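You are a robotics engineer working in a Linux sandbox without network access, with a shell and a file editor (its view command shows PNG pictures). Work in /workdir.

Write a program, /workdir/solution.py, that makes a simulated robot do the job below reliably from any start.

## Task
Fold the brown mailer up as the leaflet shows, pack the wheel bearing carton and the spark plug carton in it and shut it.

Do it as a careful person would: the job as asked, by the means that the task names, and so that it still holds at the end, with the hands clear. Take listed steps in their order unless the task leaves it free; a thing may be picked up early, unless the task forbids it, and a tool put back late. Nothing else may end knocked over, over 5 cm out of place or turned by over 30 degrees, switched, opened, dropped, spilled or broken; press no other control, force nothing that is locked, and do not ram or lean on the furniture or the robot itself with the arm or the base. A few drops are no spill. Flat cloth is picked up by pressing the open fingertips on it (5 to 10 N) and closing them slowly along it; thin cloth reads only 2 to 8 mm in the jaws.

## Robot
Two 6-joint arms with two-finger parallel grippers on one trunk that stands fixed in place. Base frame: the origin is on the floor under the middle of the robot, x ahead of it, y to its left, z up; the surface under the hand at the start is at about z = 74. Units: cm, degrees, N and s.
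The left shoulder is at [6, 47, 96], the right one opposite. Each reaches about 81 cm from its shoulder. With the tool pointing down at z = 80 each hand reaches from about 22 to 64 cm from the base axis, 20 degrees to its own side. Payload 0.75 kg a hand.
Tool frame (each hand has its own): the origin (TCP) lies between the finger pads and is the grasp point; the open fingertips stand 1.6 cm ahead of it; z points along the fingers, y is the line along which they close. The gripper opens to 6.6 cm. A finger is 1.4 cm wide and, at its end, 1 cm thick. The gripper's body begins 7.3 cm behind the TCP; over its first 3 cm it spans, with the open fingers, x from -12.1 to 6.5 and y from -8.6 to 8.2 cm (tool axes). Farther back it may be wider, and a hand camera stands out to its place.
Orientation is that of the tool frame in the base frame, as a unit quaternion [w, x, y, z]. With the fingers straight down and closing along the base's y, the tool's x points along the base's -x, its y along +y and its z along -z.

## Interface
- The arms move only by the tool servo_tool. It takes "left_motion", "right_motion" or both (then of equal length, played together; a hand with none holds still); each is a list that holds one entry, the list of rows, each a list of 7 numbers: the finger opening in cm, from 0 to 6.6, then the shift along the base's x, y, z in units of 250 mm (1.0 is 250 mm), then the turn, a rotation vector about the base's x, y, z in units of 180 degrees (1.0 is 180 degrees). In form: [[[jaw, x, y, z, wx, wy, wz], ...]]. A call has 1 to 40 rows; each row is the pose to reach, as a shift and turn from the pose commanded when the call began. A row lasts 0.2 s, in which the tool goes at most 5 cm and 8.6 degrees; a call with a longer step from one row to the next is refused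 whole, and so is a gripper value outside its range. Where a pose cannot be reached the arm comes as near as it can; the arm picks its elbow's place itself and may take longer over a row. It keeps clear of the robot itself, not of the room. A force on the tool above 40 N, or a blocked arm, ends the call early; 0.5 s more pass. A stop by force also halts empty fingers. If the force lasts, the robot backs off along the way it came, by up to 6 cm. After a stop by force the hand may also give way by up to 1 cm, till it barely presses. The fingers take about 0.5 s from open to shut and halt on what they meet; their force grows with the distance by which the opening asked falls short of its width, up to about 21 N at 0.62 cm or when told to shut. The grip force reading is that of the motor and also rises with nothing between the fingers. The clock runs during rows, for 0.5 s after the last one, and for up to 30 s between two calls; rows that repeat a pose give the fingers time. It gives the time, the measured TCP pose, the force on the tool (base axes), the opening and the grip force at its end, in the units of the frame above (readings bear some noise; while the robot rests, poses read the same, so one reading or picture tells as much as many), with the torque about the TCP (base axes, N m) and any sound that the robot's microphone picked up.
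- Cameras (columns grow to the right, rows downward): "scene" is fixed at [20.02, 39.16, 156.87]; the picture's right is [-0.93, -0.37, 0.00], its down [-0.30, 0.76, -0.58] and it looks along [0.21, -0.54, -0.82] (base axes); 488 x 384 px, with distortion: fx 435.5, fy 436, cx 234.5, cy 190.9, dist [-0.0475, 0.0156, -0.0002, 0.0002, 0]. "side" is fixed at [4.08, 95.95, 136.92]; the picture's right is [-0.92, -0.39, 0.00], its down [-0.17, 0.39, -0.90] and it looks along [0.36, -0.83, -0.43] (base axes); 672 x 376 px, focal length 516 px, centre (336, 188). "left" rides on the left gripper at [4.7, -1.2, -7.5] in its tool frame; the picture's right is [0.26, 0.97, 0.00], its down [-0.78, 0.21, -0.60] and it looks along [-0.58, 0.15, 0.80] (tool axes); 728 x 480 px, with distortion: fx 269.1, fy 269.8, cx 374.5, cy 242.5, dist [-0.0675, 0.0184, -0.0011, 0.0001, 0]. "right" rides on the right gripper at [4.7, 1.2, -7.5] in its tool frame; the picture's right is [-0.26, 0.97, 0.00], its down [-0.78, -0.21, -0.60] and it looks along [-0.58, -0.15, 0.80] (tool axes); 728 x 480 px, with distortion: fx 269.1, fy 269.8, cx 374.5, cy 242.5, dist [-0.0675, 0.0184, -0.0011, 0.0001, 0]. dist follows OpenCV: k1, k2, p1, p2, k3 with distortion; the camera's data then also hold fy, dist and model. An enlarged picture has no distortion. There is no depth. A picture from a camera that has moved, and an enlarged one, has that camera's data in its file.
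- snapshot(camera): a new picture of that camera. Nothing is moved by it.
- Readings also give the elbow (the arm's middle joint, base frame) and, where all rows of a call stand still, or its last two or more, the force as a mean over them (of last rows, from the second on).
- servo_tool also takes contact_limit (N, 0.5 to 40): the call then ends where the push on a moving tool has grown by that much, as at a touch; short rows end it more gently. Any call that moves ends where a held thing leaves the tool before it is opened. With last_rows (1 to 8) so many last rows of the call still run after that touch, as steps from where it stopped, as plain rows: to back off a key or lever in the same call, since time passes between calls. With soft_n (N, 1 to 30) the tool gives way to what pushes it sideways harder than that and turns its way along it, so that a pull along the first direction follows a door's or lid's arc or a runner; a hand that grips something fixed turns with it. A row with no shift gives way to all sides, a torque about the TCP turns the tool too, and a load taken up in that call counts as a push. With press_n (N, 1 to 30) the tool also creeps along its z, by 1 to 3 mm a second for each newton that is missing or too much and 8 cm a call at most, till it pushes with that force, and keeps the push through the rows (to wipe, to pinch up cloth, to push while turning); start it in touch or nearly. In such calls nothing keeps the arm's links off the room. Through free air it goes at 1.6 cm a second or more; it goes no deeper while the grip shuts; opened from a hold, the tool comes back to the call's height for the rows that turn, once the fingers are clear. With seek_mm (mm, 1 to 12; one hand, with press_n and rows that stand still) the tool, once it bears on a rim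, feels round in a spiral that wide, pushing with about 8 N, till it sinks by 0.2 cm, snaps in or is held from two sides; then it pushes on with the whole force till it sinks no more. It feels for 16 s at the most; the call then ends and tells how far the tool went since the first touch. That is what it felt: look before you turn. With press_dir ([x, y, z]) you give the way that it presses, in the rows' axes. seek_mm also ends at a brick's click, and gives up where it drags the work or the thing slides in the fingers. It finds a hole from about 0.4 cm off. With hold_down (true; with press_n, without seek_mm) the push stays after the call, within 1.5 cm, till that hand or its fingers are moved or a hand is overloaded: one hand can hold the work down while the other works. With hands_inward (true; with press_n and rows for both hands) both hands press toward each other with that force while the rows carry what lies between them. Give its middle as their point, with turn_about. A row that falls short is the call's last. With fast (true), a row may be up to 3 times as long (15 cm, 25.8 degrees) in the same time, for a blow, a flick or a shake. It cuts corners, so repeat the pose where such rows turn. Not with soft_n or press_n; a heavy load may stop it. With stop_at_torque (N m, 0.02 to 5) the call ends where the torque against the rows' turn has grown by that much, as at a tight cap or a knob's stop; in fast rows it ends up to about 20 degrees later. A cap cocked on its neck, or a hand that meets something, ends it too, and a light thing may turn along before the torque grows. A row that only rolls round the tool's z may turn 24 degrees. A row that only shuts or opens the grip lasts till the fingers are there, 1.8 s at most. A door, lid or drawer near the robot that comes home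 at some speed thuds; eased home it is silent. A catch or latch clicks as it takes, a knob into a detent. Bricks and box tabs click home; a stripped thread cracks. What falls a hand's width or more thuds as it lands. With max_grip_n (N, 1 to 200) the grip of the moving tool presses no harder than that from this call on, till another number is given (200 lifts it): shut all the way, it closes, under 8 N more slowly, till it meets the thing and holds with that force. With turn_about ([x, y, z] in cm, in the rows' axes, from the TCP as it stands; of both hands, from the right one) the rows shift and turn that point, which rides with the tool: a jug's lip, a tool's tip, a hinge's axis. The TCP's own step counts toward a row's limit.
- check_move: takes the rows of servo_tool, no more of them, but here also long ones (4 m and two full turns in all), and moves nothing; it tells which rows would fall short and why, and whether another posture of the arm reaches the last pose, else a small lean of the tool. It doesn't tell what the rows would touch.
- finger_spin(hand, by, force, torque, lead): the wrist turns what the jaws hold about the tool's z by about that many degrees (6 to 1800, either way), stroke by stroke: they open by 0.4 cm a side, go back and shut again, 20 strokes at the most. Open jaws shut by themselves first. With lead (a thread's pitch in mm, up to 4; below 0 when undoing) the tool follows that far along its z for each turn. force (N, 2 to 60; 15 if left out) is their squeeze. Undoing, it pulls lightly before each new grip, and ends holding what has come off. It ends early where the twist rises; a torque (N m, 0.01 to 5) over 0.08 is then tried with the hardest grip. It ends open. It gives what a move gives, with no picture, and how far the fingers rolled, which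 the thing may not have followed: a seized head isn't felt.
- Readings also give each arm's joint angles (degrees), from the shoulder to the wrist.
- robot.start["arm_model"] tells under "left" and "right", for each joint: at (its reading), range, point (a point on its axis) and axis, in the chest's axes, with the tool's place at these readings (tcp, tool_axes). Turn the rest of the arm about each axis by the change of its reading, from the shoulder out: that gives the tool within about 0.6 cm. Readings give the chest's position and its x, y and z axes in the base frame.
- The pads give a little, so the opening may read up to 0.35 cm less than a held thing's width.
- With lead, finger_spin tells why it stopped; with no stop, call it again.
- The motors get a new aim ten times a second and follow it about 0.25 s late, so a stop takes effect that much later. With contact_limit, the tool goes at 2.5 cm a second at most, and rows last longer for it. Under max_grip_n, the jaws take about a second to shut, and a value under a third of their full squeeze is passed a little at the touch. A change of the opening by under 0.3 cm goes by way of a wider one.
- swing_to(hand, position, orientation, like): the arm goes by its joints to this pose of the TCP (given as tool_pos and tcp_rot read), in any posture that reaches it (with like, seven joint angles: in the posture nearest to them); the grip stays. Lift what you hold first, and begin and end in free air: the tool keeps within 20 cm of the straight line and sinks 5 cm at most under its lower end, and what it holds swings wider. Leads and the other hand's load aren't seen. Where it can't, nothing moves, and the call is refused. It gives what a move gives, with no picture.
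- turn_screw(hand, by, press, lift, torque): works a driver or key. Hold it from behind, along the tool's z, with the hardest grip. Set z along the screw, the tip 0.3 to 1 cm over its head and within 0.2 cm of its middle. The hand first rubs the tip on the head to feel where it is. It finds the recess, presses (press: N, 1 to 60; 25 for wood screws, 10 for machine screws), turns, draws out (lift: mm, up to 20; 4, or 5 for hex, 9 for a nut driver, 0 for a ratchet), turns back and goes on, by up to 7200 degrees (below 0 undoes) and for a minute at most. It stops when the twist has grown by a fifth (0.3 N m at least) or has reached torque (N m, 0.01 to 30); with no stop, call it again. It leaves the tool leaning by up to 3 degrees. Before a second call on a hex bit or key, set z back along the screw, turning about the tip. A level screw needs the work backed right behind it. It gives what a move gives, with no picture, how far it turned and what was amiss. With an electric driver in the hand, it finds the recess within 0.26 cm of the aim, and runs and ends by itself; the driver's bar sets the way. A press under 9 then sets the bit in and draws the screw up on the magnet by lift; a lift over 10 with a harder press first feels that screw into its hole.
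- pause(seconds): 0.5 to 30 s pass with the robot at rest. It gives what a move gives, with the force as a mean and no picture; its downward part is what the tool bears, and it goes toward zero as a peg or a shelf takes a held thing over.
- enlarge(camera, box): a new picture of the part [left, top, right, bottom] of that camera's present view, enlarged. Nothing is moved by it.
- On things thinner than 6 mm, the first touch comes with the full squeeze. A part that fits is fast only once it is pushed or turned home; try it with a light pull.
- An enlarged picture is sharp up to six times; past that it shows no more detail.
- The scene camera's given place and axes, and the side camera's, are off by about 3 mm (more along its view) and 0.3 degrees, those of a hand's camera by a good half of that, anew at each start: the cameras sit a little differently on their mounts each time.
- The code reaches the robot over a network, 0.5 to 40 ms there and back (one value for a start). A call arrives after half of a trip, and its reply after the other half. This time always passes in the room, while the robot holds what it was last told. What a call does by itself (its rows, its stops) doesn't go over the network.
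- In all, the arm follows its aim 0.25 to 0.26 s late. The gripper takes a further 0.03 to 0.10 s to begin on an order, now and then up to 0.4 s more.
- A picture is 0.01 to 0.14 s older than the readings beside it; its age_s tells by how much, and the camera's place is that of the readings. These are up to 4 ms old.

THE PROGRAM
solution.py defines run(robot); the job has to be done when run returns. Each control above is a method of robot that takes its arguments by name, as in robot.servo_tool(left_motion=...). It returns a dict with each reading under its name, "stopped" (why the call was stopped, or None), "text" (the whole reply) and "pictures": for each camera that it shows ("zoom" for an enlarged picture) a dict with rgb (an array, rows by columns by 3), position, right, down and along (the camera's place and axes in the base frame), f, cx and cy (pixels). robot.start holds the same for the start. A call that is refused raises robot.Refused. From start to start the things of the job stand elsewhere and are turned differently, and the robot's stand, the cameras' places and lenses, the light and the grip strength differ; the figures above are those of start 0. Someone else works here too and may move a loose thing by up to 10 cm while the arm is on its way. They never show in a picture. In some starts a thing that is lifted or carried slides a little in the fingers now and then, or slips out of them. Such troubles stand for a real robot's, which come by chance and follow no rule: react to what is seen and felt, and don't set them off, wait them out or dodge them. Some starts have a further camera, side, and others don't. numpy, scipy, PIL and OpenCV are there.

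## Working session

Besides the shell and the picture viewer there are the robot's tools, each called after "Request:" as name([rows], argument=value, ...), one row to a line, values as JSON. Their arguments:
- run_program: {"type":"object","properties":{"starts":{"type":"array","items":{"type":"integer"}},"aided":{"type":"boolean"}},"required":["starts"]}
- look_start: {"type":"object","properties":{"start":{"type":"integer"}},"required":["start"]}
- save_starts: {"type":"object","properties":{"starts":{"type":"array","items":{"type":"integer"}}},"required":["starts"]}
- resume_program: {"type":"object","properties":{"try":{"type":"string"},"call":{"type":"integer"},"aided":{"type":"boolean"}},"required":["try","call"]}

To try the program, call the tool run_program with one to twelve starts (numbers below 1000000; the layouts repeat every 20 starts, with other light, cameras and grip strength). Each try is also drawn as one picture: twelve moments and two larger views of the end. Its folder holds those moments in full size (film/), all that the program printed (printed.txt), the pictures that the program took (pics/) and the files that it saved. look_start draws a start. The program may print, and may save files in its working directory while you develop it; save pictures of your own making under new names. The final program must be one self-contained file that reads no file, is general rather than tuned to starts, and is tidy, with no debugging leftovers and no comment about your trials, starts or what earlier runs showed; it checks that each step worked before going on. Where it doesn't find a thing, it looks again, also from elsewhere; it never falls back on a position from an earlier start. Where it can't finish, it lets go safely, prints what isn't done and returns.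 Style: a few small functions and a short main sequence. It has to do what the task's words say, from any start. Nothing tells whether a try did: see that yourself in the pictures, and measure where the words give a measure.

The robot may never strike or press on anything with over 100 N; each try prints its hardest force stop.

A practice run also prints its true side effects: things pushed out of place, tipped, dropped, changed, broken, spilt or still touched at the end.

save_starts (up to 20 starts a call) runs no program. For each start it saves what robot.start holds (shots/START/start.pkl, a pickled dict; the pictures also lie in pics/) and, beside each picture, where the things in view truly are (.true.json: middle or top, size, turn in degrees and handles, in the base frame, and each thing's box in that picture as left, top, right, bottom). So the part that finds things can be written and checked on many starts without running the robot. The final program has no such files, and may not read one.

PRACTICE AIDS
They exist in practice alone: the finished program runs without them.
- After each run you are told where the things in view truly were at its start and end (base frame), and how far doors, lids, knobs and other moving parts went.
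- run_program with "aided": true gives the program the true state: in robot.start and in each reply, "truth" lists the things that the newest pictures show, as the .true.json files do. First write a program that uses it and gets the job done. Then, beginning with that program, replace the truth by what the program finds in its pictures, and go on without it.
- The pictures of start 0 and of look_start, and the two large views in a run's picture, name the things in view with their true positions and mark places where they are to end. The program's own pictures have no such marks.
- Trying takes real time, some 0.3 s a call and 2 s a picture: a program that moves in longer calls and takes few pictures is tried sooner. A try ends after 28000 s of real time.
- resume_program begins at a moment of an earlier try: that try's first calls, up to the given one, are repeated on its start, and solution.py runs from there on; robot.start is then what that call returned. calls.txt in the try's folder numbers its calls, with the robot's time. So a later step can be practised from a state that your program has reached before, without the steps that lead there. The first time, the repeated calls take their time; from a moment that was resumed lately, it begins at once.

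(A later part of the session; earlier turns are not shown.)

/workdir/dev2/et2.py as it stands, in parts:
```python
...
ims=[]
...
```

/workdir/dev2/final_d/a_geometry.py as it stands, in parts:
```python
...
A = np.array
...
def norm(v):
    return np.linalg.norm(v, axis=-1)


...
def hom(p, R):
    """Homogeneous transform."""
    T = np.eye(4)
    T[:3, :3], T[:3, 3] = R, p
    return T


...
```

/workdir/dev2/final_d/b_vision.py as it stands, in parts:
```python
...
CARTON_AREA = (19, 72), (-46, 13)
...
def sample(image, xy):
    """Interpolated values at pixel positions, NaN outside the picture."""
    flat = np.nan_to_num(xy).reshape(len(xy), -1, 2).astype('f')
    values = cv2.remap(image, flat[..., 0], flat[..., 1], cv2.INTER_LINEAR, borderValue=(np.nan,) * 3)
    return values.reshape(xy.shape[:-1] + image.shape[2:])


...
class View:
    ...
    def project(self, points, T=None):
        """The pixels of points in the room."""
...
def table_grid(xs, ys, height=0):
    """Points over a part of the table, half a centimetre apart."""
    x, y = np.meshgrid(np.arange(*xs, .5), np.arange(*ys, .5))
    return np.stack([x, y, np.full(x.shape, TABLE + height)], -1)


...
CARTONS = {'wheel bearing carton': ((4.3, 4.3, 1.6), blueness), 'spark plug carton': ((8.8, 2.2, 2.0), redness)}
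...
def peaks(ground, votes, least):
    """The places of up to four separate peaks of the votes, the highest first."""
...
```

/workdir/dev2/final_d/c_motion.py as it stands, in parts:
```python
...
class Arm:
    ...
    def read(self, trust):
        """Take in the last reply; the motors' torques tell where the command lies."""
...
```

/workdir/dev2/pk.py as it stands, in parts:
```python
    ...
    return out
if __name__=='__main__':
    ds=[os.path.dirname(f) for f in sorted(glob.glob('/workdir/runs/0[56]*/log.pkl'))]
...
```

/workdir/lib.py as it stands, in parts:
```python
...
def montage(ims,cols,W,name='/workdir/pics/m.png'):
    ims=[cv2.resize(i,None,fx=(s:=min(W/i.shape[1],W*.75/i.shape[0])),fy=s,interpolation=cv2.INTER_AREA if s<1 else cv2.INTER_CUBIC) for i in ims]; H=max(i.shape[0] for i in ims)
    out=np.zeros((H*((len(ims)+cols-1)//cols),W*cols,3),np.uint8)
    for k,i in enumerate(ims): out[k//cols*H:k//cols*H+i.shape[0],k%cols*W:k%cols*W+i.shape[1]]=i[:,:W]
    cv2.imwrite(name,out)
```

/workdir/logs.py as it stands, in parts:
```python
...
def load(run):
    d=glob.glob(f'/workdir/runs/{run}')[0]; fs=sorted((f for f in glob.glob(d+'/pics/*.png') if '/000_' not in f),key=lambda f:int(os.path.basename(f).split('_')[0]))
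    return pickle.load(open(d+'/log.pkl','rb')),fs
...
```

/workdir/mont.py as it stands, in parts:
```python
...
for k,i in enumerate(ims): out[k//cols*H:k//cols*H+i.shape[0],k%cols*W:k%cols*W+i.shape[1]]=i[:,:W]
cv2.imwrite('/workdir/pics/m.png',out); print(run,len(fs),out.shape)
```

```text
truly, at the start (base frame, cm): brown mailer middle [36.2, 5.3, 74.1], turned -59.0 degrees; wheel bearing carton middle [41.9, -13.5, 74.9], turned 121.0 degrees; brown mailer inside top [36.6, 5.5, 74.2], turned -59.0 degrees; spark plug carton middle [52.3, -23.1, 75.0], turned -100.0 degrees; brown mailer left outer wall middle [30.2, 15.1, 74.1], turned to -0.0 degrees (shut 90.0, open 0.0); brown mailer left back ear middle [37.1, 17.9, 74.1], turned to 0.0 degrees (shut 90.0, open 0.0); brown mailer left wall top middle [28.6, 17.9, 74.1], turned to -0.0 degrees (shut 90.0, open 0.0); brown mailer left inner wall middle [26.9, 20.5, 74.1], turned to -0.0 degrees (shut 90.0, open 0.0); brown mailer left front ear middle [24.6, 10.2, 74.1], turned to 0.0 degrees (shut 90.0, open 0.0); brown mailer back wall middle [42.7, 9.2, 74.1], turned to -0.0 degrees (shut 90.0, open 0.0); brown mailer front wall middle [29.8, 1.4, 74.1], turned to 0.0 degrees (shut 90.0, open 0.0); brown mailer left lid wing middle [43.9, 21.6, 74.1], turned to -0.0 degrees (shut 90.0, open 0.0); brown mailer right front ear middle [35.3, -7.4, 74.1], turned to 0.0 degrees (shut 90.0, open 0.0); brown mailer lid middle [49.0, 13.1, 74.1], turned to 0.0 degrees (shut 90.0, open 0.0); brown mailer right wall top middle [43.9, -7.3, 74.1], turned to -0.0 degrees (shut 90.0, open 0.0); brown mailer right inner wall middle [45.6, -9.9, 74.1], turned to 0.0 degrees (shut 90.0, open 0.0)
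truly, at the end (base frame, cm): brown mailer middle [38.1, 0.9, 74.1], turned -89.0 degrees; wheel bearing carton middle [37.0, -3.5, 75.0], turned -91.0 degrees; brown mailer inside top [38.5, 0.9, 74.2], turned -89.0 degrees; spark plug carton middle [39.7, 3.6, 75.2], turned -85.0 degrees; brown mailer left wall top middle [38.1, 9.3, 80.0], turned to 90.7 degrees (shut 90.0, open 0.0); brown mailer right wall top middle [38.2, -7.5, 80.0], turned to 87.7 degrees (shut 90.0, open 0.0); brown mailer left outer wall middle [38.1, 9.5, 77.1], turned to 89.5 degrees (shut 90.0, open 0.0); brown mailer left lid wing middle [38.1, 8.6, 77.6], turned to 91.8 degrees (shut 90.0, open 0.0); brown mailer left front ear middle [35.4, 9.3, 76.9], turned to 89.4 degrees (shut 90.0, open 0.0); brown mailer left inner wall middle [38.1, 9.0, 77.1], turned to 88.6 degrees (shut 90.0, open 0.0); brown mailer left back ear middle [40.6, 9.3, 76.8], turned to 89.4 degrees (shut 90.0, open 0.0); brown mailer right outer wall middle [38.2, -7.7, 77.1], turned to 89.5 degrees (shut 90.0, open 0.0); brown mailer right front ear middle [35.6, -7.5, 76.9], turned to 89.4 degrees (shut 90.0, open 0.0); brown mailer right lid wing middle [38.3, -6.8, 77.6], turned to 90.5 degrees (shut 90.0, open 0.0); brown mailer right inner wall middle [38.2, -7.2, 77.1], turned to 91.6 degrees (shut 90.0, open 0.0); brown mailer right back ear middle [40.8, -7.4, 76.8], turned to 89.4 degrees (shut 90.0, open 0.0)
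truly, parts that move: brown mailer left outer wall turns from 90 (shut) to 0 (open) degrees: -0 at the start, -1.4 to 90.4 on the way, 89.5 at the end; brown mailer left back ear turns from 90 (shut) to 0 (open) degrees: 0 at the start, -27.1 to 141.2 on the way, 89.4 at the end; brown mailer left wall top turns from 90 (shut) to 0 (open) degrees: -0 at the start, -0 to 103.7 on the way, 90.7 at the end; brown mailer left inner wall turns from 90 (shut) to 0 (open) degrees: -0 at the start, -0 to 108.1 on the way, 88.6 at the end; brown mailer left front ear turns from 90 (shut) to 0 (open) degrees: 0 at the start, -4.4 to 140.7 on the way, 89.4 at the end; brown mailer back wall turns from 90 (shut) to 0 (open) degrees: -0 at the start, -0.4 to 151.7 on the way, 91.1 at the end; brown mailer front wall turns from 90 (shut) to 0 (open) degrees: 0 at the start, 0 to 142 on the way, 89.2 at the end; brown mailer left lid wing turns from 90 (shut) to 0 (open) degrees: -0 at the start, -0.8 to 158.6 on the way, 91.8 at the end
The mailer is packed and shut.

start 128: the program ran to its end; ended at 1247 s after 704 calls; force stops 0; side effects: none; picture: runs/070_start128/film.png
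truly, at the start (base frame, cm): brown mailer middle [35.2, -2.3, 74.1], turned -73.0 degrees; wheel bearing carton middle [42.4, -30.9, 74.8], turned -26.0 degrees; brown mailer inside top [35.6, -2.1, 74.2], turned -73.0 degrees; spark plug carton middle [29.7, -30.2, 75.0], turned 134.0 degrees; brown mailer front wall middle [28.0, -4.5, 74.1], turned to 0.0 degrees (shut 90.0, open 0.0); brown mailer left front ear middle [25.1, 5.4, 74.1], turned to -0.0 degrees (shut 90.0, open 0.0); brown mailer left outer wall middle [31.8, 8.8, 74.1], turned to -0.0 degrees (shut 90.0, open 0.0); brown mailer right front ear middle [31.2, -14.3, 74.1], turned to -0.0 degrees (shut 90.0, open 0.0); brown mailer left wall top middle [30.8, 11.8, 74.1], turned to -0.0 degrees (shut 90.0, open 0.0); brown mailer right inner wall middle [40.5, -19.3, 74.1], turned to -0.0 degrees (shut 90.0, open 0.0); brown mailer back wall middle [42.4, 0.0, 74.1], turned to -0.0 degrees (shut 90.0, open 0.0); brown mailer right outer wall middle [38.6, -13.3, 74.1], turned to -0.0 degrees (shut 90.0, open 0.0); brown mailer left back ear middle [39.2, 9.8, 74.1], turned to 0.0 degrees (shut 90.0, open 0.0); brown mailer left inner wall middle [29.9, 14.8, 74.1], turned to -0.0 degrees (shut 90.0, open 0.0); brown mailer right wall top middle [39.6, -16.3, 74.1], turned to -0.0 degrees (shut 90.0, open 0.0); brown mailer right back ear middle [45.3, -9.9, 74.1], turned to 0.0 degrees (shut 90.0, open 0.0)
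truly, at the end (base frame, cm): brown mailer middle [37.6, 0.7, 74.1], turned -89.0 degrees; spark plug carton middle [39.5, 2.9, 75.2], turned -86.0 degrees; brown mailer left wall top middle [37.4, 9.1, 80.0], turned to 87.0 degrees (shut 90.0, open 0.0); brown mailer right wall top middle [37.8, -7.7, 80.0], turned to 89.9 degrees (shut 90.0, open 0.0); brown mailer left outer wall middle [37.4, 9.3, 77.1], turned to 89.5 degrees (shut 90.0, open 0.0); brown mailer left lid wing middle [37.5, 8.4, 77.6], turned to 91.0 degrees (shut 90.0, open 0.0); brown mailer left front ear middle [34.7, 9.0, 76.9], turned to 89.4 degrees (shut 90.0, open 0.0); brown mailer left inner wall middle [37.4, 8.8, 77.2], turned to 92.3 degrees (shut 90.0, open 0.0); brown mailer right outer wall middle [37.8, -7.9, 77.1], turned to 89.5 degrees (shut 90.0, open 0.0); brown mailer right lid wing middle [37.8, -7.0, 77.6], turned to 92.2 degrees (shut 90.0, open 0.0); brown mailer right inner wall middle [37.8, -7.4, 77.1], turned to 89.4 degrees (shut 90.0, open 0.0); brown mailer lid middle [37.6, 0.7, 79.8], turned to 91.6 degrees (shut 90.0, open 0.0); folded work t-shirt middle [45.2, 40.5, 76.9], turned -89.0 degrees; brown mailer front wall middle [32.9, 0.6, 77.0], turned to 89.2 degrees (shut 90.0, open 0.0); brown mailer tuck flap middle [33.1, 0.6, 76.9], turned to 88.0 degrees (shut 90.0, open 0.0); brown mailer back wall middle [42.1, 0.8, 77.1], turned to 91.1 degrees (shut 90.0, open 0.0)
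truly, parts that move: brown mailer front wall turns from 90 (shut) to 0 (open) degrees: 0 at the start, 0 to 141.8 on the way, 89.2 at the end; brown mailer left front ear turns from 90 (shut) to 0 (open) degrees: -0 at the start, -4.2 to 143.3 on the way, 89.4 at the end; brown mailer left outer wall turns from 90 (shut) to 0 (open) degrees: -0 at the start, -1.1 to 90.3 on the way, 89.5 at the end; brown mailer right front ear turns from 90 (shut) to 0 (open) degrees: -0 at the start, -4.9 to 145.7 on the way, 89.4 at the end; brown mailer left wall top turns from 90 (shut) to 0 (open) degrees: -0 at the start, -0.4 to 88.6 on the way, 87 at the end; brown mailer right inner wall turns from 90 (shut) to 0 (open) degrees: -0 at the start, -0.1 to 108.1 on the way, 89.4 at the end; brown mailer back wall turns from 90 (shut) to 0 (open) degrees: -0 at the start, -0.5 to 152.7 on the way, 91.1 at the end; brown mailer right outer wall turns from 90 (shut) to 0 (open) degrees: -0 at the start, -1.8 to 90.4 on the way, 89.5 at the end
set aside wheel bearing carton: the carton is not in the fingers
pack wheel bearing carton: the wheel bearing carton is not in the mailer
The mailer is packed and shut.

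start 129: the program ran to its end; ended at 1174 s after 642 calls; force stops 0; side effects: none; picture: runs/070_start129/film.png
truly, at the start (base frame, cm): brown mailer middle [32.7, 4.7, 74.1], turned -64.0 degrees; wheel bearing carton middle [53.9, -20.9, 74.8], turned -137.0 degrees; brown mailer inside top [33.0, 4.9, 74.2], turned -64.0 degrees; spark plug carton middle [30.4, -25.4, 75.0], turned 151.0 degrees; brown mailer back wall middle [39.4, 8.1, 74.1], turned to -0.0 degrees (shut 90.0, open 0.0); brown mailer front wall middle [25.9, 1.4, 74.1], turned to 0.0 degrees (shut 90.0, open 0.0); brown mailer right outer wall middle [37.8, -5.6, 74.1], turned to -0.0 degrees (shut 90.0, open 0.0); brown mailer right back ear middle [43.8, -1.3, 74.1], turned to 0.0 degrees (shut 90.0, open 0.0); brown mailer left back ear middle [34.7, 17.2, 74.1], turned to 0.0 degrees (shut 90.0, open 0.0); brown mailer left outer wall middle [27.6, 15.1, 74.1], turned to -0.0 degrees (shut 90.0, open 0.0); brown mailer lid middle [46.1, 11.3, 74.1], turned to -0.0 degrees (shut 90.0, open 0.0); brown mailer right front ear middle [30.6, -7.8, 74.1], turned to -0.0 degrees (shut 90.0, open 0.0); brown mailer right wall top middle [39.2, -8.5, 74.1], turned to -0.0 degrees (shut 90.0, open 0.0); brown mailer left front ear middle [21.5, 10.7, 74.1], turned to -0.0 degrees (shut 90.0, open 0.0); brown mailer left wall top middle [26.2, 17.9, 74.1], turned to -0.0 degrees (shut 90.0, open 0.0); brown mailer right lid wing middle [50.5, 2.5, 74.1], turned to 0.0 degrees (shut 90.0, open 0.0)
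truly, at the end (base frame, cm): brown mailer middle [36.9, 1.2, 74.1], turned -89.0 degrees; wheel bearing carton middle [36.2, -3.2, 75.0], turned 2.0 degrees; brown mailer inside top [37.3, 1.2, 74.2], turned -89.0 degrees; spark plug carton middle [39.0, 3.8, 75.2], turned -87.0 degrees; brown mailer left wall top middle [36.8, 9.5, 80.0], turned to 89.9 degrees (shut 90.0, open 0.0); brown mailer right wall top middle [37.0, -7.2, 80.0], turned to 88.1 degrees (shut 90.0, open 0.0); brown mailer left lid wing middle [36.9, 8.9, 77.6], turned to 91.0 degrees (shut 90.0, open 0.0); brown mailer left outer wall middle [36.8, 9.8, 77.1], turned to 89.5 degrees (shut 90.0, open 0.0); brown mailer left front ear middle [34.1, 9.5, 76.9], turned to 89.4 degrees (shut 90.0, open 0.0); brown mailer left inner wall middle [36.8, 9.2, 77.1], turned to 89.4 degrees (shut 90.0, open 0.0); brown mailer left back ear middle [39.4, 9.6, 76.8], turned to 89.4 degrees (shut 90.0, open 0.0); brown mailer right outer wall middle [37.0, -7.4, 77.1], turned to 89.5 degrees (shut 90.0, open 0.0); brown mailer right lid wing middle [37.1, -6.6, 77.6], turned to 89.0 degrees (shut 90.0, open 0.0); brown mailer right front ear middle [34.4, -7.2, 76.9], turned to 89.4 degrees (shut 90.0, open 0.0); brown mailer right inner wall middle [37.0, -6.9, 77.1], turned to 91.2 degrees (shut 90.0, open 0.0); brown mailer right back ear middle [39.6, -7.2, 76.8], turned to 89.4 degrees (shut 90.0, open 0.0)
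truly, parts that move: brown mailer back wall turns from 90 (shut) to 0 (open) degrees: -0 at the start, -0.6 to 152.6 on the way, 91.1 at the end; brown mailer front wall turns from 90 (shut) to 0 (open) degrees: 0 at the start, 0 to 141.8 on the way, 89.2 at the end; brown mailer right outer wall turns from 90 (shut) to 0 (open) degrees: -0 at the start, -2 to 90.3 on the way, 89.5 at the end; brown mailer right back ear turns from 90 (shut) to 0 (open) degrees: 0 at the start, -13.4 to 135.5 on the way, 89.4 at the end; brown mailer left back ear turns from 90 (shut) to 0 (open) degrees: 0 at the start, -27.5 to 144.2 on the way, 89.4 at the end; brown mailer left outer wall turns from 90 (shut) to 0 (open) degrees: -0 at the start, -1.3 to 90.4 on the way, 89.5 at the end; brown mailer lid turns from 90 (shut) to 0 (open) degrees: -0 at the start, -2.8 to 91.6 on the way, 91.6 at the end; brown mailer right front ear turns from 90 (shut) to 0 (open) degrees: -0 at the start, -5.2 to 144.9 on the way, 89.4 at the end
The mailer is packed and shut.
```

```bash
cd /workdir; for s in 109 128; do echo == $s; ls runs/070_start$s | tr '\n' ' '; grep -n "enlarge\|snapshot" runs/070_start$s/calls.txt | wc -l; sed -n 1,2p runs/070_start$s/calls.txt | cut -c1-200; done; python3 - <<'E'
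import glob,os,json,numpy as np
for s in (109,128):
    d=f'/workdir/runs/070_start{s}'
    fs=sorted(glob.glob(d+'/pics/*.png'),key=lambda f:int(os.path.basename(f).split('_')[0]))
    o=[]
    for f in fs[-150:]:
        j=json.load(open(f[:-3]+'json')); c=j if 'position' in j else j['camera']
        if 'right' in f or 'zoom' in f: o.append(os.path.basename(f)[:-4]+'@%d,%d,%d'%tuple(c['position']))
    print(s,' '.join(o))
E
```

```text
== 109
calls.txt film film.png pics printed.txt solution.py 323
1 2.2 s servo_tool
2 6.2 s servo_tool
== 128
calls.txt film film.png pics printed.txt solution.py 300
1 2.8 s servo_tool
2 6.8 s servo_tool
109 475_zoom@6,-46,160 476_zoom@69,-79,104 488_zoom@6,-46,160 489_zoom@69,-79,104 501_zoom@6,-46,160 502_zoom@69,-79,104 508_zoom@6,-46,160 509_zoom@69,-79,104 511_right@33,-29,102 515_zoom@6,-46,160 516_zoom@69,-79,104 518_right@33,-29,102 525_zoom@6,-46,160 526_zoom@69,-79,104 527_right@33,-29,102 528_right@33,-29,102 529_right@33,-29,102 541_zoom@6,-46,160 542_zoom@69,-79,104 543_right@33,-29,102 553_zoom@6,-46,160 554_zoom@69,-79,104 555_right@33,-29,102 568_zoom@6,-46,160 569_zoom@69,-79,104 570_right@33,-29,102 575_zoom@6,-46,160 576_zoom@69,-79,104 578_right@33,-29,102 579_zoom@6,-46,160 580_zoom@69,-79,104 582_right@33,-29,102 584_zoom@6,-46,160 585_zoom@69,-79,104 586_right@40,-35,106 588_zoom@6,-46,160 589_zoom@69,-79,104 590_right@50,-26,91 597_zoom@6,-46,160 598_zoom@69,-79,104 600_right@34,-19,91 608_zoom@6,-46,160 609_zoom@69,-79,104 611_right@33,-29,102 612_zoom@6,-46,160 613_zoom@69,-79,104 615_right@33,-29,102 621_right@33,-29,102 622_zoom@6,-46,160 623_zoom@69,-79,104 625_right@33,-29,102 627_zoom@6,-46,160 628_zoom@69,-79,104 629_right@40,-35,106 631_zoom@6,-46,160 632_zoom@69,-79,104 633_right@30,-29,106 635_zoom@6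,-46,160 636_zoom@69,-79,104 637_right@48,-29,106 639_zoom@6,-46,160 640_zoom@69,-79,104 641_right@38,-43,106 651_right@33,-29,102 652_zoom@6,-46,160 653_zoom@69,-79,104 655_right@33,-29,102 656_zoom@6,-46,160 657_zoom@69,-79,104 659_right@33,-29,102 661_zoom@6,-46,160 662_zoom@69,-79,104 663_right@40,-35,106 665_zoom@6,-46,160 666_zoom@69,-79,104 667_right@22,-26,89 676_zoom@6,-46,160 677_zoom@69,-79,104 679_right@27,-28,89 686_zoom@6,-46,160 687_zoom@69,-79,104 689_right@33,-29,102 690_zoom@6,-46,160 691_zoom@69,-79,104 693_right@33,-29,102 696_zoom@6,-46,160 697_zoom@69,-79,104 699_right@31,-7,91 705_zoom@6,-46,160 706_zoom@69,-79,104 720_zoom@6,-46,160 721_zoom@69,-79,104 732_zoom@6,-46,160 733_zoom@69,-79,104 739_zoom@6,-46,160 740_zoom@69,-79,104 742_right@33,-29,102 745_zoom@6,-46,160 746_zoom@69,-79,104 748_right@33,-29,102 755_zoom@6,-46,160 756_zoom@69,-79,104 757_right@33,-29,102 767_zoom@6,-46,160 768_zoom@69,-79,104 769_right@33,-29,102 774_zoom@6,-46,160 775_zoom@69,-79,104 777_right@33,-29,102 781_zoom@6,-46,160 782_zoom@69,-79,104 784_right@33,-29,102 800_zoom@6,-46,160 801_zoom@69,-79,104 803_right@33,-29,102 813_zoom@6,-46,160 814_zoom@69,-79,104 816_right@33,-29,102
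128 391_zoom@60,-83,113 393_right@33,-29,102 396_zoom@24,63,132 397_zoom@60,-83,113 399_right@33,-7,91 405_zoom@24,63,132 406_zoom@60,-83,113 417_zoom@24,63,132 418_zoom@60,-83,113 430_zoom@24,63,132 431_zoom@60,-83,113 447_zoom@24,63,132 448_zoom@60,-83,113 459_zoom@24,63,132 460_zoom@60,-83,113 474_zoom@24,63,132 475_zoom@60,-83,113 482_zoom@24,63,132 483_zoom@60,-83,113 485_right@33,-29,102 488_zoom@24,63,132 489_zoom@60,-83,113 491_right@33,-29,102 499_zoom@24,63,132 500_zoom@60,-83,113 501_right@33,-29,102 502_right@33,-29,102 503_right@33,-29,102 515_zoom@24,63,132 516_zoom@60,-83,113 517_right@33,-29,102 527_zoom@24,63,132 528_zoom@60,-83,113 529_right@33,-29,102 542_zoom@24,63,132 543_zoom@60,-83,113 544_right@33,-29,102 549_zoom@24,63,132 550_zoom@60,-83,113 552_right@33,-29,102 553_zoom@24,63,132 554_zoom@60,-83,113 556_right@33,-29,102 558_zoom@24,63,132 559_zoom@60,-83,113 560_right@40,-35,106 562_zoom@24,63,132 563_zoom@60,-83,113 564_right@51,-26,91 574_zoom@24,63,132 575_zoom@60,-83,113 577_right@34,-19,92 584_zoom@24,63,132 585_zoom@60,-83,113 587_right@33,-29,102 588_zoom@24,63,132 589_zoom@60,-83,113 591_right@33,-29,102 597_right@33,-29,102 598_zoom@24,63,132 599_zoom@60,-83,113 601_right@33,-29,102 602_zoom@24,63,132 603_zoom@60,-83,113 605_right@33,-29,102 607_zoom@24,63,132 608_zoom@60,-83,113 609_right@40,-35,106 611_zoom@24,63,132 612_zoom@60,-83,113 613_right@22,-26,89 621_zoom@24,63,132 622_zoom@60,-83,113 624_right@27,-27,89 631_zoom@24,63,132 632_zoom@60,-83,113 634_right@33,-29,102 635_zoom@24,63,132 636_zoom@60,-83,113 638_right@33,-29,102 642_zoom@24,63,132 643_zoom@60,-83,113 645_right@32,-7,91 652_zoom@24,63,132 653_zoom@60,-83,113 665_zoom@24,63,132 666_zoom@60,-83,113 677_zoom@24,63,132 678_zoom@60,-83,113 684_zoom@24,63,132 685_zoom@60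,-83,113 687_right@33,-29,102 690_zoom@24,63,132 691_zoom@60,-83,113 693_right@33,-29,102 699_zoom@24,63,132 700_zoom@60,-83,113 701_right@33,-29,102 711_zoom@24,63,132 712_zoom@60,-83,113 713_right@33,-29,102 718_zoom@24,63,132 719_zoom@60,-83,113 721_right@33,-29,102 725_zoom@24,63,132 726_zoom@60,-83,113 728_right@33,-29,103 744_zoom@24,63,132 745_zoom@60,-83,113 747_right@33,-29,102 757_zoom@24,63,132 758_zoom@60,-83,113 760_right@33,-29,102
```

```bash
cd /workdir; cat > dev2/show.py <<'E'
import sys; sys.path.insert(0,'/workdir'); from lib import *
d=glob.glob(f'/workdir/runs/{sys.argv[1]}')[0]; ims=[]
for n in sys.argv[3:]:
    f=glob.glob(d+f'/pics/{int(n):03d}_*.png')[0]; j=json.load(open(f[:-3]+'json')); im=cv2.imread(f); c=j if 'position' in j else j['camera']
    R=np.c_[c['right'],c['down'],c['along']]; dd=(A([37.5,1,77.])-A(c['position']))@R
    x,y=dd[0]/dd[2]*c['f']+c['cx'],dd[1]/dd[2]*c['f']+c['cy']; h=13*c['f']/dd[2]
    o=cv2.warpAffine(im,A([[150/h,0,150-150/h*x],[0,150/h,112-150/h*y]]),(300,225),flags=cv2.INTER_CUBIC)
    cv2.putText(o,os.path.basename(f)[:-4],(3,14),0,.45,(0,255,255),1); ims.append(o)
montage(ims,4,300,'/workdir/pics/'+sys.argv[2])
E
python3 dev2/show.py 070_start109 m.png 612 613 614 615 622 623 624 625 652 653 654 655 690 691 692 693; python3 dev2/show.py 070_start128 m2.png 588 589 590 591 598 599 600 601 635 636 637 638
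```

```text
(no output)
```

View /workdir/pics/m.png

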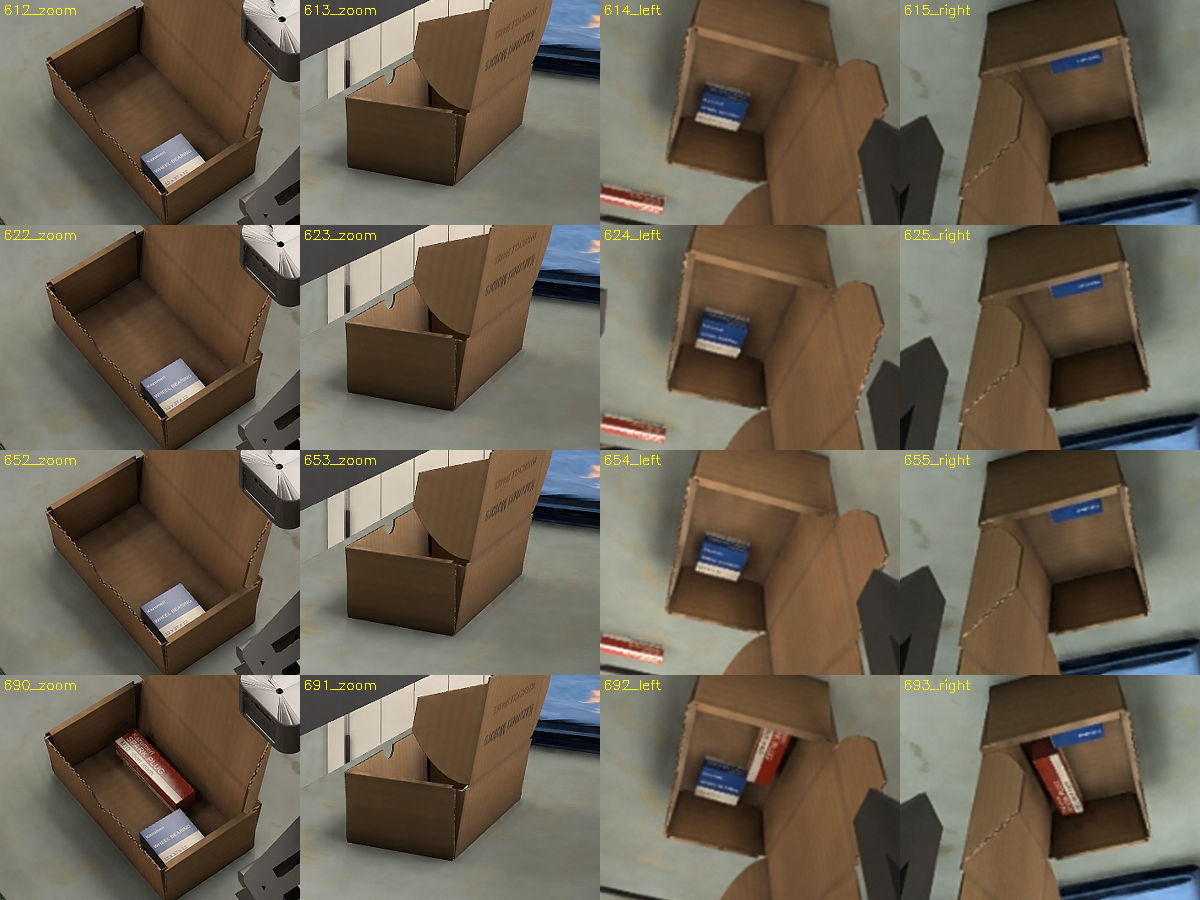

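View /workdir/pics/m2.png

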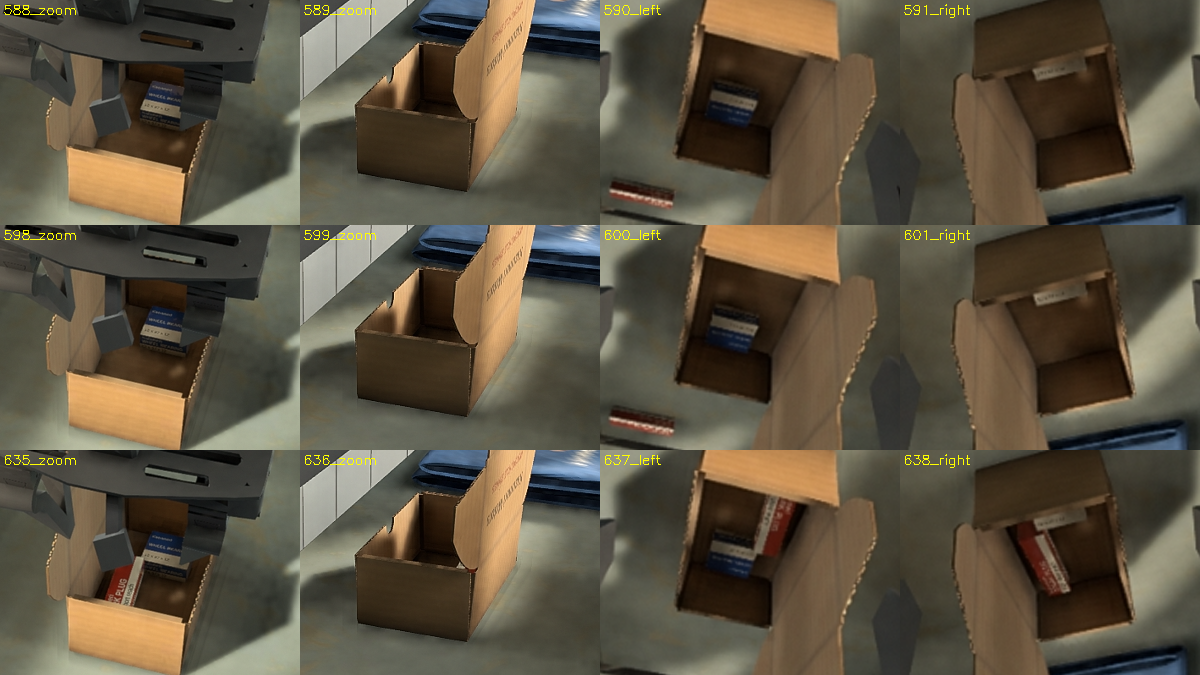

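```bash
cd /workdir; sed -n 28,100p src/b_vision.py; grep -n "def views" -A12 src/c_motion.py; grep -n "def view(" -A16 src/c_motion.py; cat runs/070_start109/pics/614_left.json | head -c 900
```

```text
def new_calibration():
    """Per arm its joints' errors, per camera its mounting error; the cameras' colours are added later."""
    keys = [*SIDE, *(camera + ' mount' for camera in ('scene', 'side', *SIDE))]
    return {key: np.zeros(6) for key in keys}


class View:
    """One picture with the robot's posture at that moment."""

    def __init__(self, camera, picture, reply, cal):
        self.camera, self.picture = camera, picture
        self.joints = {hand: inverse(hand, *reading(reply, hand)) for hand in SIDE}
        self.jaws = {hand: reply[hand + '_opening'] for hand in SIDE}
        self.mount = hom(picture['position'], np.c_[picture['right'], picture['down'], picture['along']])
        if camera in SIDE:
            self.mount = np.linalg.inv(hom(*reading(reply, camera))) @ self.mount
        self.rgb = cv2.GaussianBlur(picture['rgb'].astype('f'), (0, 0), .7)
        self.update(cal)

    def pose(self, cal):
        """The camera's transform under a calibration."""
        error = cal[self.camera + ' mount']
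        T = self.mount @ hom(error[:3], rot(error[3:]))
        return hom(*forward(self.camera, self.joints[self.camera] + cal[self.camera])) @ T if self.camera in SIDE else T

    def update(self, cal):
        """Work out the camera's place, the robot's pixels and how much each pixel looks like card (0 to 1)."""
        self.T, colour = self.pose(cal), cardness(self.rgb)
        self.robot = self.robot_mask(cal)
        table = np.median(colour)
        table, card = cal.get(self.camera + ' colours', (table, table + .085))
        share = (colour - table) / (card - table)
        self.card = np.clip(np.minimum(share, 2.8 - share), 0, 1).astype('f')
        self.evidence = cv2.resize((2 * self.card - 1) * (1 - self.robot), None, fx=.25, fy=.25, interpolation=cv2.INTER_AREA)

    def project(self, points, T=None):
        """The pixels of points in the room."""
        T, c = self.T if T is None else T, self.picture
        d = (points - T[:3, 3]) @ T[:3, :3]
        x, y = (d[..., i] / np.maximum(d[..., 2], .5) for i in (0, 1))
        k1, k2, p1, p2, _ = c.get('dist', np.zeros(5))
        r = np.minimum(x * x + y * y, 4)
        g = 1 + k1 * r + k2 * r * r
        x, y = x * g + 2 * p1 * x * y + p2 * (r + 2 * x * x), y * g + p1 * (r + 2 * y * y) + 2 * p2 * x * y
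        return np.clip(np.stack([x * c['f'] + c['cx'], y * c.get('fy', c['f']) + c['cy']], -1), -1e4, 1e4)

    def rays(self, pixels):
        """The pixels' directions in the room."""
        c = self.picture
        K = A([[c['f'], 0, c['cx']], [0, c.get('fy', c['f']), c['cy']], [0, 0, 1]], float)
        xy = cv2.undistortPoints(A(pixels, float).reshape(-1, 1, 2), K, A(c.get('dist', np.zeros(5)), float))[:, 0]
        return np.c_[xy, np.ones(len(xy))] @ self.T[:3, :3].T

    def robot_mask(self, cal):
        """The pixels that the robot's stand, arms and hands may cover."""
        height, width = self.rgb.shape[:2]
        grid = np.stack(np.meshgrid(np.arange(3, width, 6), np.arange(3, height, 6)), -1)
        rays, solids = self.rays(grid), [(np.eye(4), A([((-20, 19), (-60, 60), (80, 84))]))]
        for hand, q in self.joints.items():
            base, elbow, wrist, axes, _ = chain(hand, q + cal[hand])
            own = int(hand == self.camera)
            boxes = hand_boxes(self.jaws[hand])[own:] + A([-1, 1]) * (.15 if own else .7)
            solids.append((hom(*forward(hand, q + cal[hand])), boxes))
            for a, b in ((base - 13 * UP, base), (base, elbow), (elbow, wrist)):
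                solids.append((hom(a, frame(b - a, axes[1])), A([((-5, 5), (-6, 6), (-4, norm(b - a) + 4))])))
        hit = np.zeros(len(rays), bool)
        for T, boxes in solids:
            origin, slopes = (self.T[:3, 3] - T[:3, 3]) @ T[:3, :3], 1 / (rays @ T[:3, :3] + 1e-9)
            for box in boxes:
                a, b = (box[:, 0] - origin) * slopes, (box[:, 1] - origin) * slopes
                hit |= np.maximum(np.minimum(a, b).max(1), 0) < np.maximum(a, b).min(1)
        mask = cv2.dilate(hit.reshape(grid.shape[:2]).astype('f'), np.ones((2, 2)))
        return cv2.resize(mask, (width, height))
193:    def views(self, point=None, radius=25, hands=SIDE):
194-        return [self.view(camera, point, radius) for camera in (*self.fixed, *hands)]
182:    def view(self, camera, point=None, radius=25):
183-        """A new picture; that of a fixed camera is enlarged round a point, if one is given."""
184-        if camera in SIDE or point is None:
185-            return View(camera, self.call('snapshot', camera=camera)['pictures'][camera], self.reply, self.cal)
186-        whole = View(camera, self.fixed[camera], self.reply, self.cal)
187-        size = A(whole.rgb.shape[1::-1])
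188-        half = size / 2 * min(1, 2 * radius / whole.pixel_size(point) / size[1])
189-        middle = np.clip(whole.project(point), half, size - half)
190-        box = np.r_[middle - half, middle + half].astype(int).tolist()
191-        return View(camera, self.call('enlarge', camera=camera, box=box)['pictures']['zoom'], self.reply, self.cal)
192-
193-    def views(self, point=None, radius=25, hands=SIDE):
194-        return [self.view(camera, point, radius) for camera in (*self.fixed, *hands)]
{"position": [33.09, 29.16, 102.28], "right": [0.9616, 0.2333, -0.1444], "down": [0.245, -0.4942, 0.8341], "along": [0.1233, -0.8375, -0.5324], "f": 269.1, "cx": 374.5, "cy": 242.5, "fy": 269.8, "dist": [-0.0675, 0.0184, -0.0011, 0.0001, 0], "model": "radial", "age_s": 0.04}
```

```bash
cd /workdir; cat > dev2/pv.py <<'E'
import sys; sys.path.insert(0,'/workdir'); from lib import *
class PV(View):
    def __init__(s,f):
        j=json.load(open(f[:-3]+'json')); s.picture=j; s.camera=f.split('_')[-1][:-4]
        s.T=hom(j['position'],np.c_[j['right'],j['down'],j['along']]); s.rgb=cv2.GaussianBlur(cv2.imread(f)[...,::-1].astype('f'),(0,0),.7); s.robot=np.zeros(s.rgb.shape[:2],'f')
def pvs(run,ns):
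    d=glob.glob(f'/workdir/runs/{run}')[0]; return [PV(glob.glob(d+f'/pics/{int(n):03d}_*.png')[0]) for n in ns]
if __name__=='__main__':
    rows=[]
    for run,n in (('070_start109',612),('070_start109',652),('070_start128',588),('070_start128',602)):
        V=pvs(run,range(n,n+4)); size,tint=CARTONS['wheel bearing carton']; ground=table_grid(*CARTON_AREA,size[2]); tot=0; ims=[]
        for v in V:
            px=v.project(ground); x=np.nan_to_num(np.maximum(sample(tint(v.rgb),px)-.15,-.15)); tot=tot+x
            ims.append(np.nan_to_num(sample(v.rgb,px)).astype(np.uint8)[...,::-1])
        g=cv2.GaussianBlur(tot,(0,0),2.2); print(run,n,[(p[:2],round(float(g[norm(ground-p)<.1][0]),2)) for p in peaks(ground,g,0)])
        ims.append(np.repeat((np.clip(g*200+60,0,255)).astype(np.uint8)[...,None],3,-1)); rows.append(np.hstack(ims))
    cv2.imwrite('/workdir/pics/z.png',cv2.resize(np.vstack(rows),None,fx=2,fy=2))
E
python3 dev2/pv.py
```

```text
070_start109 612 [(array([35. , -1.5]), 0.29), (array([19., -1.]), 0.07)]
070_start109 652 [(array([35. , -1.5]), 0.28), (array([19., -1.]), 0.07)]
070_start128 588 [(array([36.5, -2. ]), 0.07)]
070_start128 602 [(array([36.5, -2.5]), 0.16)]
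```

View /workdir/pics/z.png

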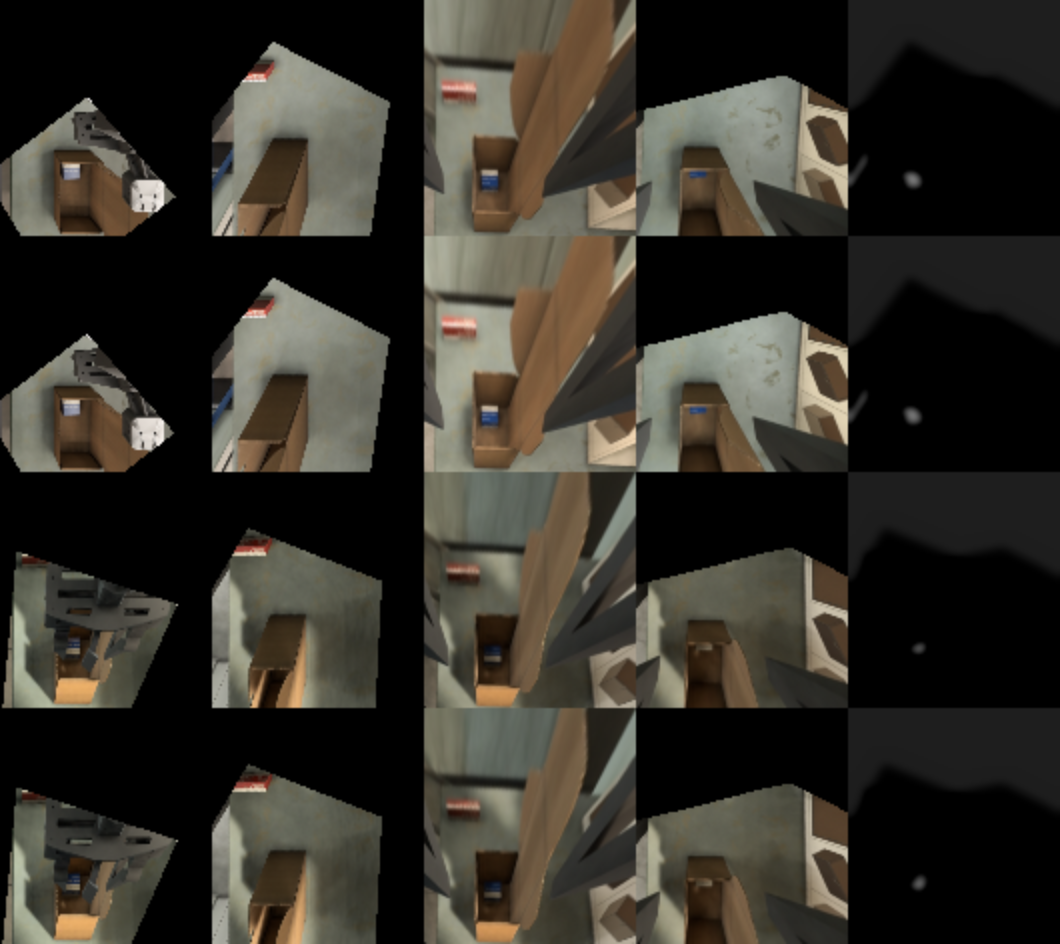

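```bash
cd /workdir; cat > dev2/pk2.py <<'E'
import sys; sys.path.insert(0,'/workdir/dev2'); from pv import *
import multiprocessing as mp
cv2.setNumThreads(1)
def groups(d):
    fs=sorted(glob.glob(d+'/pics/*.png'),key=lambda f:int(os.path.basename(f).split('_')[0])); G=[]
    for i,f in enumerate(fs[:-1]):
        if f.endswith('left.png') and fs[i+1].endswith('right.png') and i>300:
            n=int(os.path.basename(f).split('_')[0]); zs=[g for g in fs[i-2:i] if 'zoom' in g and int(os.path.basename(g).split('_')[0])>=n-2]
            if zs:
                rs=[]
                for z in zs:
                    j=json.load(open(z[:-3]+'json')); rs.append(cv2.imread(z).shape[0]/2/j['f']*norm(A(j['position'])-[37.5,1,74]))
                if min(rs)<16: G.append(zs+[f,fs[i+1]])
    return G
def one(d):
    G=groups(d); out=[]
    if len(G)<4: return out
    for k,name,inside in ((0,0,False),(0,1,False),(1,1,False),(-2,1,False),(-2,0,True),(-1,0,True),(-1,1,True)):
        name=list(CARTONS)[name]; size,tint=CARTONS[name]; V=[PV(f) for f in G[k]]
        ground=table_grid((31,45),(-9,11),size[2]); ins=(abs(ground-[37.7,1,75])<[4.5,8,3]).all(-1)
        per=[cv2.GaussianBlur(np.nan_to_num(np.maximum(sample(tint(v.rgb),v.project(ground))-.15,0)),(0,0),2.2) for v in V]
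        out.append((os.path.basename(d),k,name,inside,sum(per)[ins].max(),[round(float(p[ins].max()),2) for p in per],[os.path.basename(f)[:3] for f in G[k]]))
    return out
if __name__=='__main__':
    ds=[d for p in ('061','064','067','068','070','05[0248]') for d in sorted(glob.glob(f'/workdir/runs/{p}_*'))]
    with mp.Pool(2) as p: R=sum(p.map(one,ds,1),[])
    pickle.dump(R,open('/workdir/pk2.pkl','wb'))
    for name in CARTONS:
        for inside in (False,True):
            S=sorted([r for r in R if r[2]==name and r[3]==inside],key=lambda r:r[4]*(1 if inside else -1))
            print(name,inside,len(S),np.percentile([r[4] for r in S],[0,2,10,50,90,98,100]).round(2))
            for r in S[:6]: print('    ',r[0],r[1],round(r[4],2),r[5],r[6])
E
time python3 dev2/pk2.py
```

```text
wheel bearing carton False 3 [0. 0. 0. 0. 0. 0. 0.]
     061_start84 0 0.0 [0.0, 0.0, 0.0, 0.0] ['762', '763', '764', '765']
     052_start22 0 0.0 [0.0, 0.0, 0.0, 0.0] ['991', '992', '993', '994']
     052_start30 0 0.0 [0.0, 0.0, 0.0, 0.0] ['893', '894', '895', '896']
wheel bearing carton True 6 [0.67 0.68 0.75 1.03 1.36 1.39 1.39]
     052_start30 -1 0.67 [0.36, 0.0, 0.53, 0.06] ['967', '968', '969', '970']
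     052_start30 -2 0.84 [0.51, 0.0, 0.56, 0.04] ['931', '932', '933', '934']
     052_start22 -2 0.99 [0.49, 0.0, 0.59, 0.28] ['103', '103', '103', '103']
     052_start22 -1 1.06 [0.48, 0.0, 0.58, 0.33] ['106', '107', '107', '107']
     061_start84 -2 1.33 [0.05, 0.55, 0.57, 0.27] ['800', '801', '802', '803']
     061_start84 -1 1.39 [0.03, 0.62, 0.57, 0.29] ['833', '834', '835', '836']
spark plug carton False 9 [0.   0.01 0.01 0.02 0.05 0.06 0.06]
     052_start30 -2 0.06 [0.0, 0.05, 0.0, 0.02] ['931', '932', '933', '934']
     052_start30 1 0.04 [0.0, 0.04, 0.0, 0.0] ['927', '928', '929', '930']
     052_start30 0 0.04 [0.0, 0.04, 0.0, 0.01] ['893', '894', '895', '896']
     061_start84 1 0.03 [0.03, 0.0, 0.0] ['797', '798', '799']
     052_start22 -2 0.02 [0.02, 0.01, 0.0, 0.0] ['103', '103', '103', '103']
     061_start84 -2 0.01 [0.0, 0.01, 0.0, 0.0] ['800', '801', '802', '803']
spark plug carton True 3 [0.89 0.91 1.01 1.48 1.49 1.49 1.5 ]
     052_start30 -1 0.89 [0.43, 0.42, 0.46, 0.39] ['967', '968', '969', '970']
     052_start22 -1 1.48 [0.48, 0.45, 0.43, 0.44] ['106', '107', '107', '107']
     061_start84 -1 1.5 [0.46, 0.35, 0.45, 0.51] ['833', '834', '835', '836']
real	0m4.063s
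user	0m5.379s
sys	0m0.419s
```

```bash
cd /workdir; sed -i 's/ and i>300:/ and i>150:/' dev2/pk2.py; time python3 dev2/pk2.py
```

```text
wheel bearing carton False 87 [0. 0. 0. 0. 0. 0. 0.]
     061_start80 0 0.0 [0.0, 0.0, 0.0, 0.0] ['503', '504', '505', '506']
     061_start81 0 0.0 [0.0, 0.0, 0.0, 0.0] ['575', '576', '577', '578']
     061_start82 0 0.0 [0.0, 0.0, 0.0, 0.0] ['470', '471', '472', '473']
     061_start83 0 0.0 [0.0, 0.0, 0.0, 0.0] ['478', '479', '480', '481']
     061_start84 0 0.0 [0.0, 0.0, 0.0, 0.0] ['762', '763', '764', '765']
     061_start85 0 0.0 [0.0, 0.0, 0.0, 0.0] ['483', '484', '485', '486']
wheel bearing carton True 174 [0.23 0.51 0.63 0.95 1.34 1.51 1.58]
     070_start123 -1 0.23 [0.0, 0.23, 0.19, 0.0] ['547', '548', '549', '550']
     070_start123 -2 0.23 [0.0, 0.23, 0.2, 0.0] ['512', '513', '514', '515']
     068_start103 -1 0.49 [0.09, 0.0, 0.49, 0.0] ['545', '546', '547', '548']
     068_start103 -2 0.5 [0.08, 0.0, 0.5, 0.0] ['509', '510', '511', '512']
     064_start90 -1 0.51 [0.25, 0.0, 0.47, 0.18] ['665', '666', '667', '668']
     061_start86 -1 0.51 [0.0, 0.0, 0.42, 0.18] ['616', '617', '618', '619']
spark plug carton False 261 [0.   0.   0.   0.02 0.12 0.26 0.65]
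     067_start118 1 0.65 [0.17, 0.32, 0.11, 0.18] ['546', '547', '548', '549']
     067_start118 -2 0.52 [0.15, 0.35, 0.14, 0.06] ['550', '551', '552', '553']
     067_start118 0 0.52 [0.23, 0.31, 0.08, 0.03] ['512', '513', '514', '515']
     061_start88 0 0.32 [0.01, 0.31, 0.0, 0.05] ['508', '509', '510', '511']
     067_start116 0 0.27 [0.0, 0.02, 0.0, 0.27] ['615', '616', '617', '618']
     054_start44 -2 0.26 [0.18, 0.09, 0.0, 0.02] ['607', '608', '609', '610']
spark plug carton True 87 [0.57 0.67 0.85 1.2  1.63 1.75 1.87]
     058_start60 -1 0.57 [0.11, 0.39, 0.43] ['677', '678', '679']
     058_start62 -1 0.66 [0.08, 0.4, 0.32] ['528', '529', '530']
     068_start103 -1 0.67 [0.0, 0.35, 0.47, 0.34] ['545', '546', '547', '548']
     064_start95 -1 0.68 [0.0, 0.15, 0.42, 0.41] ['600', '601', '602', '603']
     061_start80 -1 0.7 [0.0, 0.46, 0.39, 0.45] ['577', '578', '579', '580']
     058_start74 -1 0.72 [0.0, 0.46, 0.43] ['520', '521', '522']
real	0m51.673s
user	1m15.884s
sys	0m9.515s
```

```bash
cd /workdir; python3 - <<'E'
s=open('dev2/pk2.py').read()
s=s.replace("per=[cv2.GaussianBlur(np.nan_to_num(np.maximum(sample(tint(v.rgb),v.project(ground))-.15,0)),(0,0),2.2) for v in V]","S=[np.nan_to_num(sample(tint(v.rgb),v.project(ground))) for v in V]; per=[cv2.GaussianBlur(sum((x>t).astype('f') for x in S),(0,0),2.2) for t in (.3,.5,.7,.9,.99)]")
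s=s.replace("sum(per)[ins].max()","per[3][ins].max()")
s=s.replace("            for r in S[:6]","            print(np.percentile([r[5] for r in S],[0,2,50,98,100],axis=0).T)\n            for r in S[:4]")
open('dev2/pk3.py','w').write(s)
E
time python3 dev2/pk3.py
```

```text
wheel bearing carton False 87 [0. 0. 0. 0. 0. 0. 0.]
[[0. 0. 0. 0. 0.]
 [0. 0. 0. 0. 0.]
 [0. 0. 0. 0. 0.]
 [0. 0. 0. 0. 0.]
 [0. 0. 0. 0. 0.]]
     061_start80 0 0.0 [0.0, 0.0, 0.0, 0.0, 0.0] ['503', '504', '505', '506']
     061_start81 0 0.0 [0.0, 0.0, 0.0, 0.0, 0.0] ['575', '576', '577', '578']
     061_start82 0 0.0 [0.0, 0.0, 0.0, 0.0, 0.0] ['470', '471', '472', '473']
     061_start83 0 0.0 [0.0, 0.0, 0.0, 0.0, 0.0] ['478', '479', '480', '481']
wheel bearing carton True 174 [0.18 0.48 0.63 0.97 1.4  1.57 1.64]
[[0.29 0.64 1.25 2.01 2.08]
 [0.29 0.57 1.14 1.89 1.93]
 [0.26 0.53 1.04 1.68 1.84]
 [0.18 0.48 0.97 1.57 1.64]
 [0.14 0.41 0.85 1.45 1.49]]
     070_start123 -1 0.18 [0.31, 0.29, 0.26, 0.18, 0.14] ['547', '548', '549', '550']
     070_start123 -2 0.24 [0.29, 0.29, 0.29, 0.24, 0.16] ['512', '513', '514', '515']
     058_start61 -2 0.46 [0.75, 0.65, 0.58, 0.46, 0.41] ['579', '580', '581']
     061_start86 -2 0.47 [0.72, 0.67, 0.56, 0.47, 0.34] ['581', '582', '583', '584']
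spark plug carton False 261 [0.   0.   0.   0.   0.02 0.03 0.09]
[[0.   0.   0.06 0.64 1.64]
 [0.   0.   0.   0.36 0.82]
 [0.   0.   0.   0.15 0.29]
 [0.   0.   0.   0.03 0.09]
 [0.   0.   0.   0.   0.03]]
     061_start82 1 0.09 [0.4, 0.19, 0.14, 0.09, 0.0] ['503', '504', '505', '506']
     067_start118 -2 0.08 [1.16, 0.7, 0.23, 0.08, 0.03] ['550', '551', '552', '553']
     067_start118 0 0.06 [1.17, 0.68, 0.29, 0.06, 0.03] ['512', '513', '514', '515']
     061_start88 0 0.05 [0.74, 0.41, 0.22, 0.05, 0.03] ['508', '509', '510', '511']
spark plug carton True 87 [0.59 0.65 0.81 1.23 1.67 1.9  1.94]
[[0.73 0.91 1.65 2.24 2.53]
 [0.69 0.81 1.5  2.11 2.32]
 [0.66 0.76 1.37 2.   2.07]
 [0.59 0.66 1.23 1.9  1.94]
 [0.42 0.54 1.11 1.72 1.78]]
     058_start60 -1 0.59 [0.73, 0.69, 0.66, 0.59, 0.55] ['677', '678', '679']
     058_start62 -1 0.6 [0.96, 0.82, 0.7, 0.6, 0.52] ['528', '529', '530']
     068_start103 -1 0.68 [0.93, 0.8, 0.78, 0.68, 0.63] ['545', '546', '547', '548']
     064_start95 -1 0.68 [0.91, 0.83, 0.79, 0.68, 0.64] ['600', '601', '602', '603']
real	0m35.871s
user	1m6.950s
sys	0m2.846s
```

```bash
cd /workdir; python3 dev2/show.py 070_start123 m.png 512 513 514 515 547 548 549 550
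```

```text
(no output)
```

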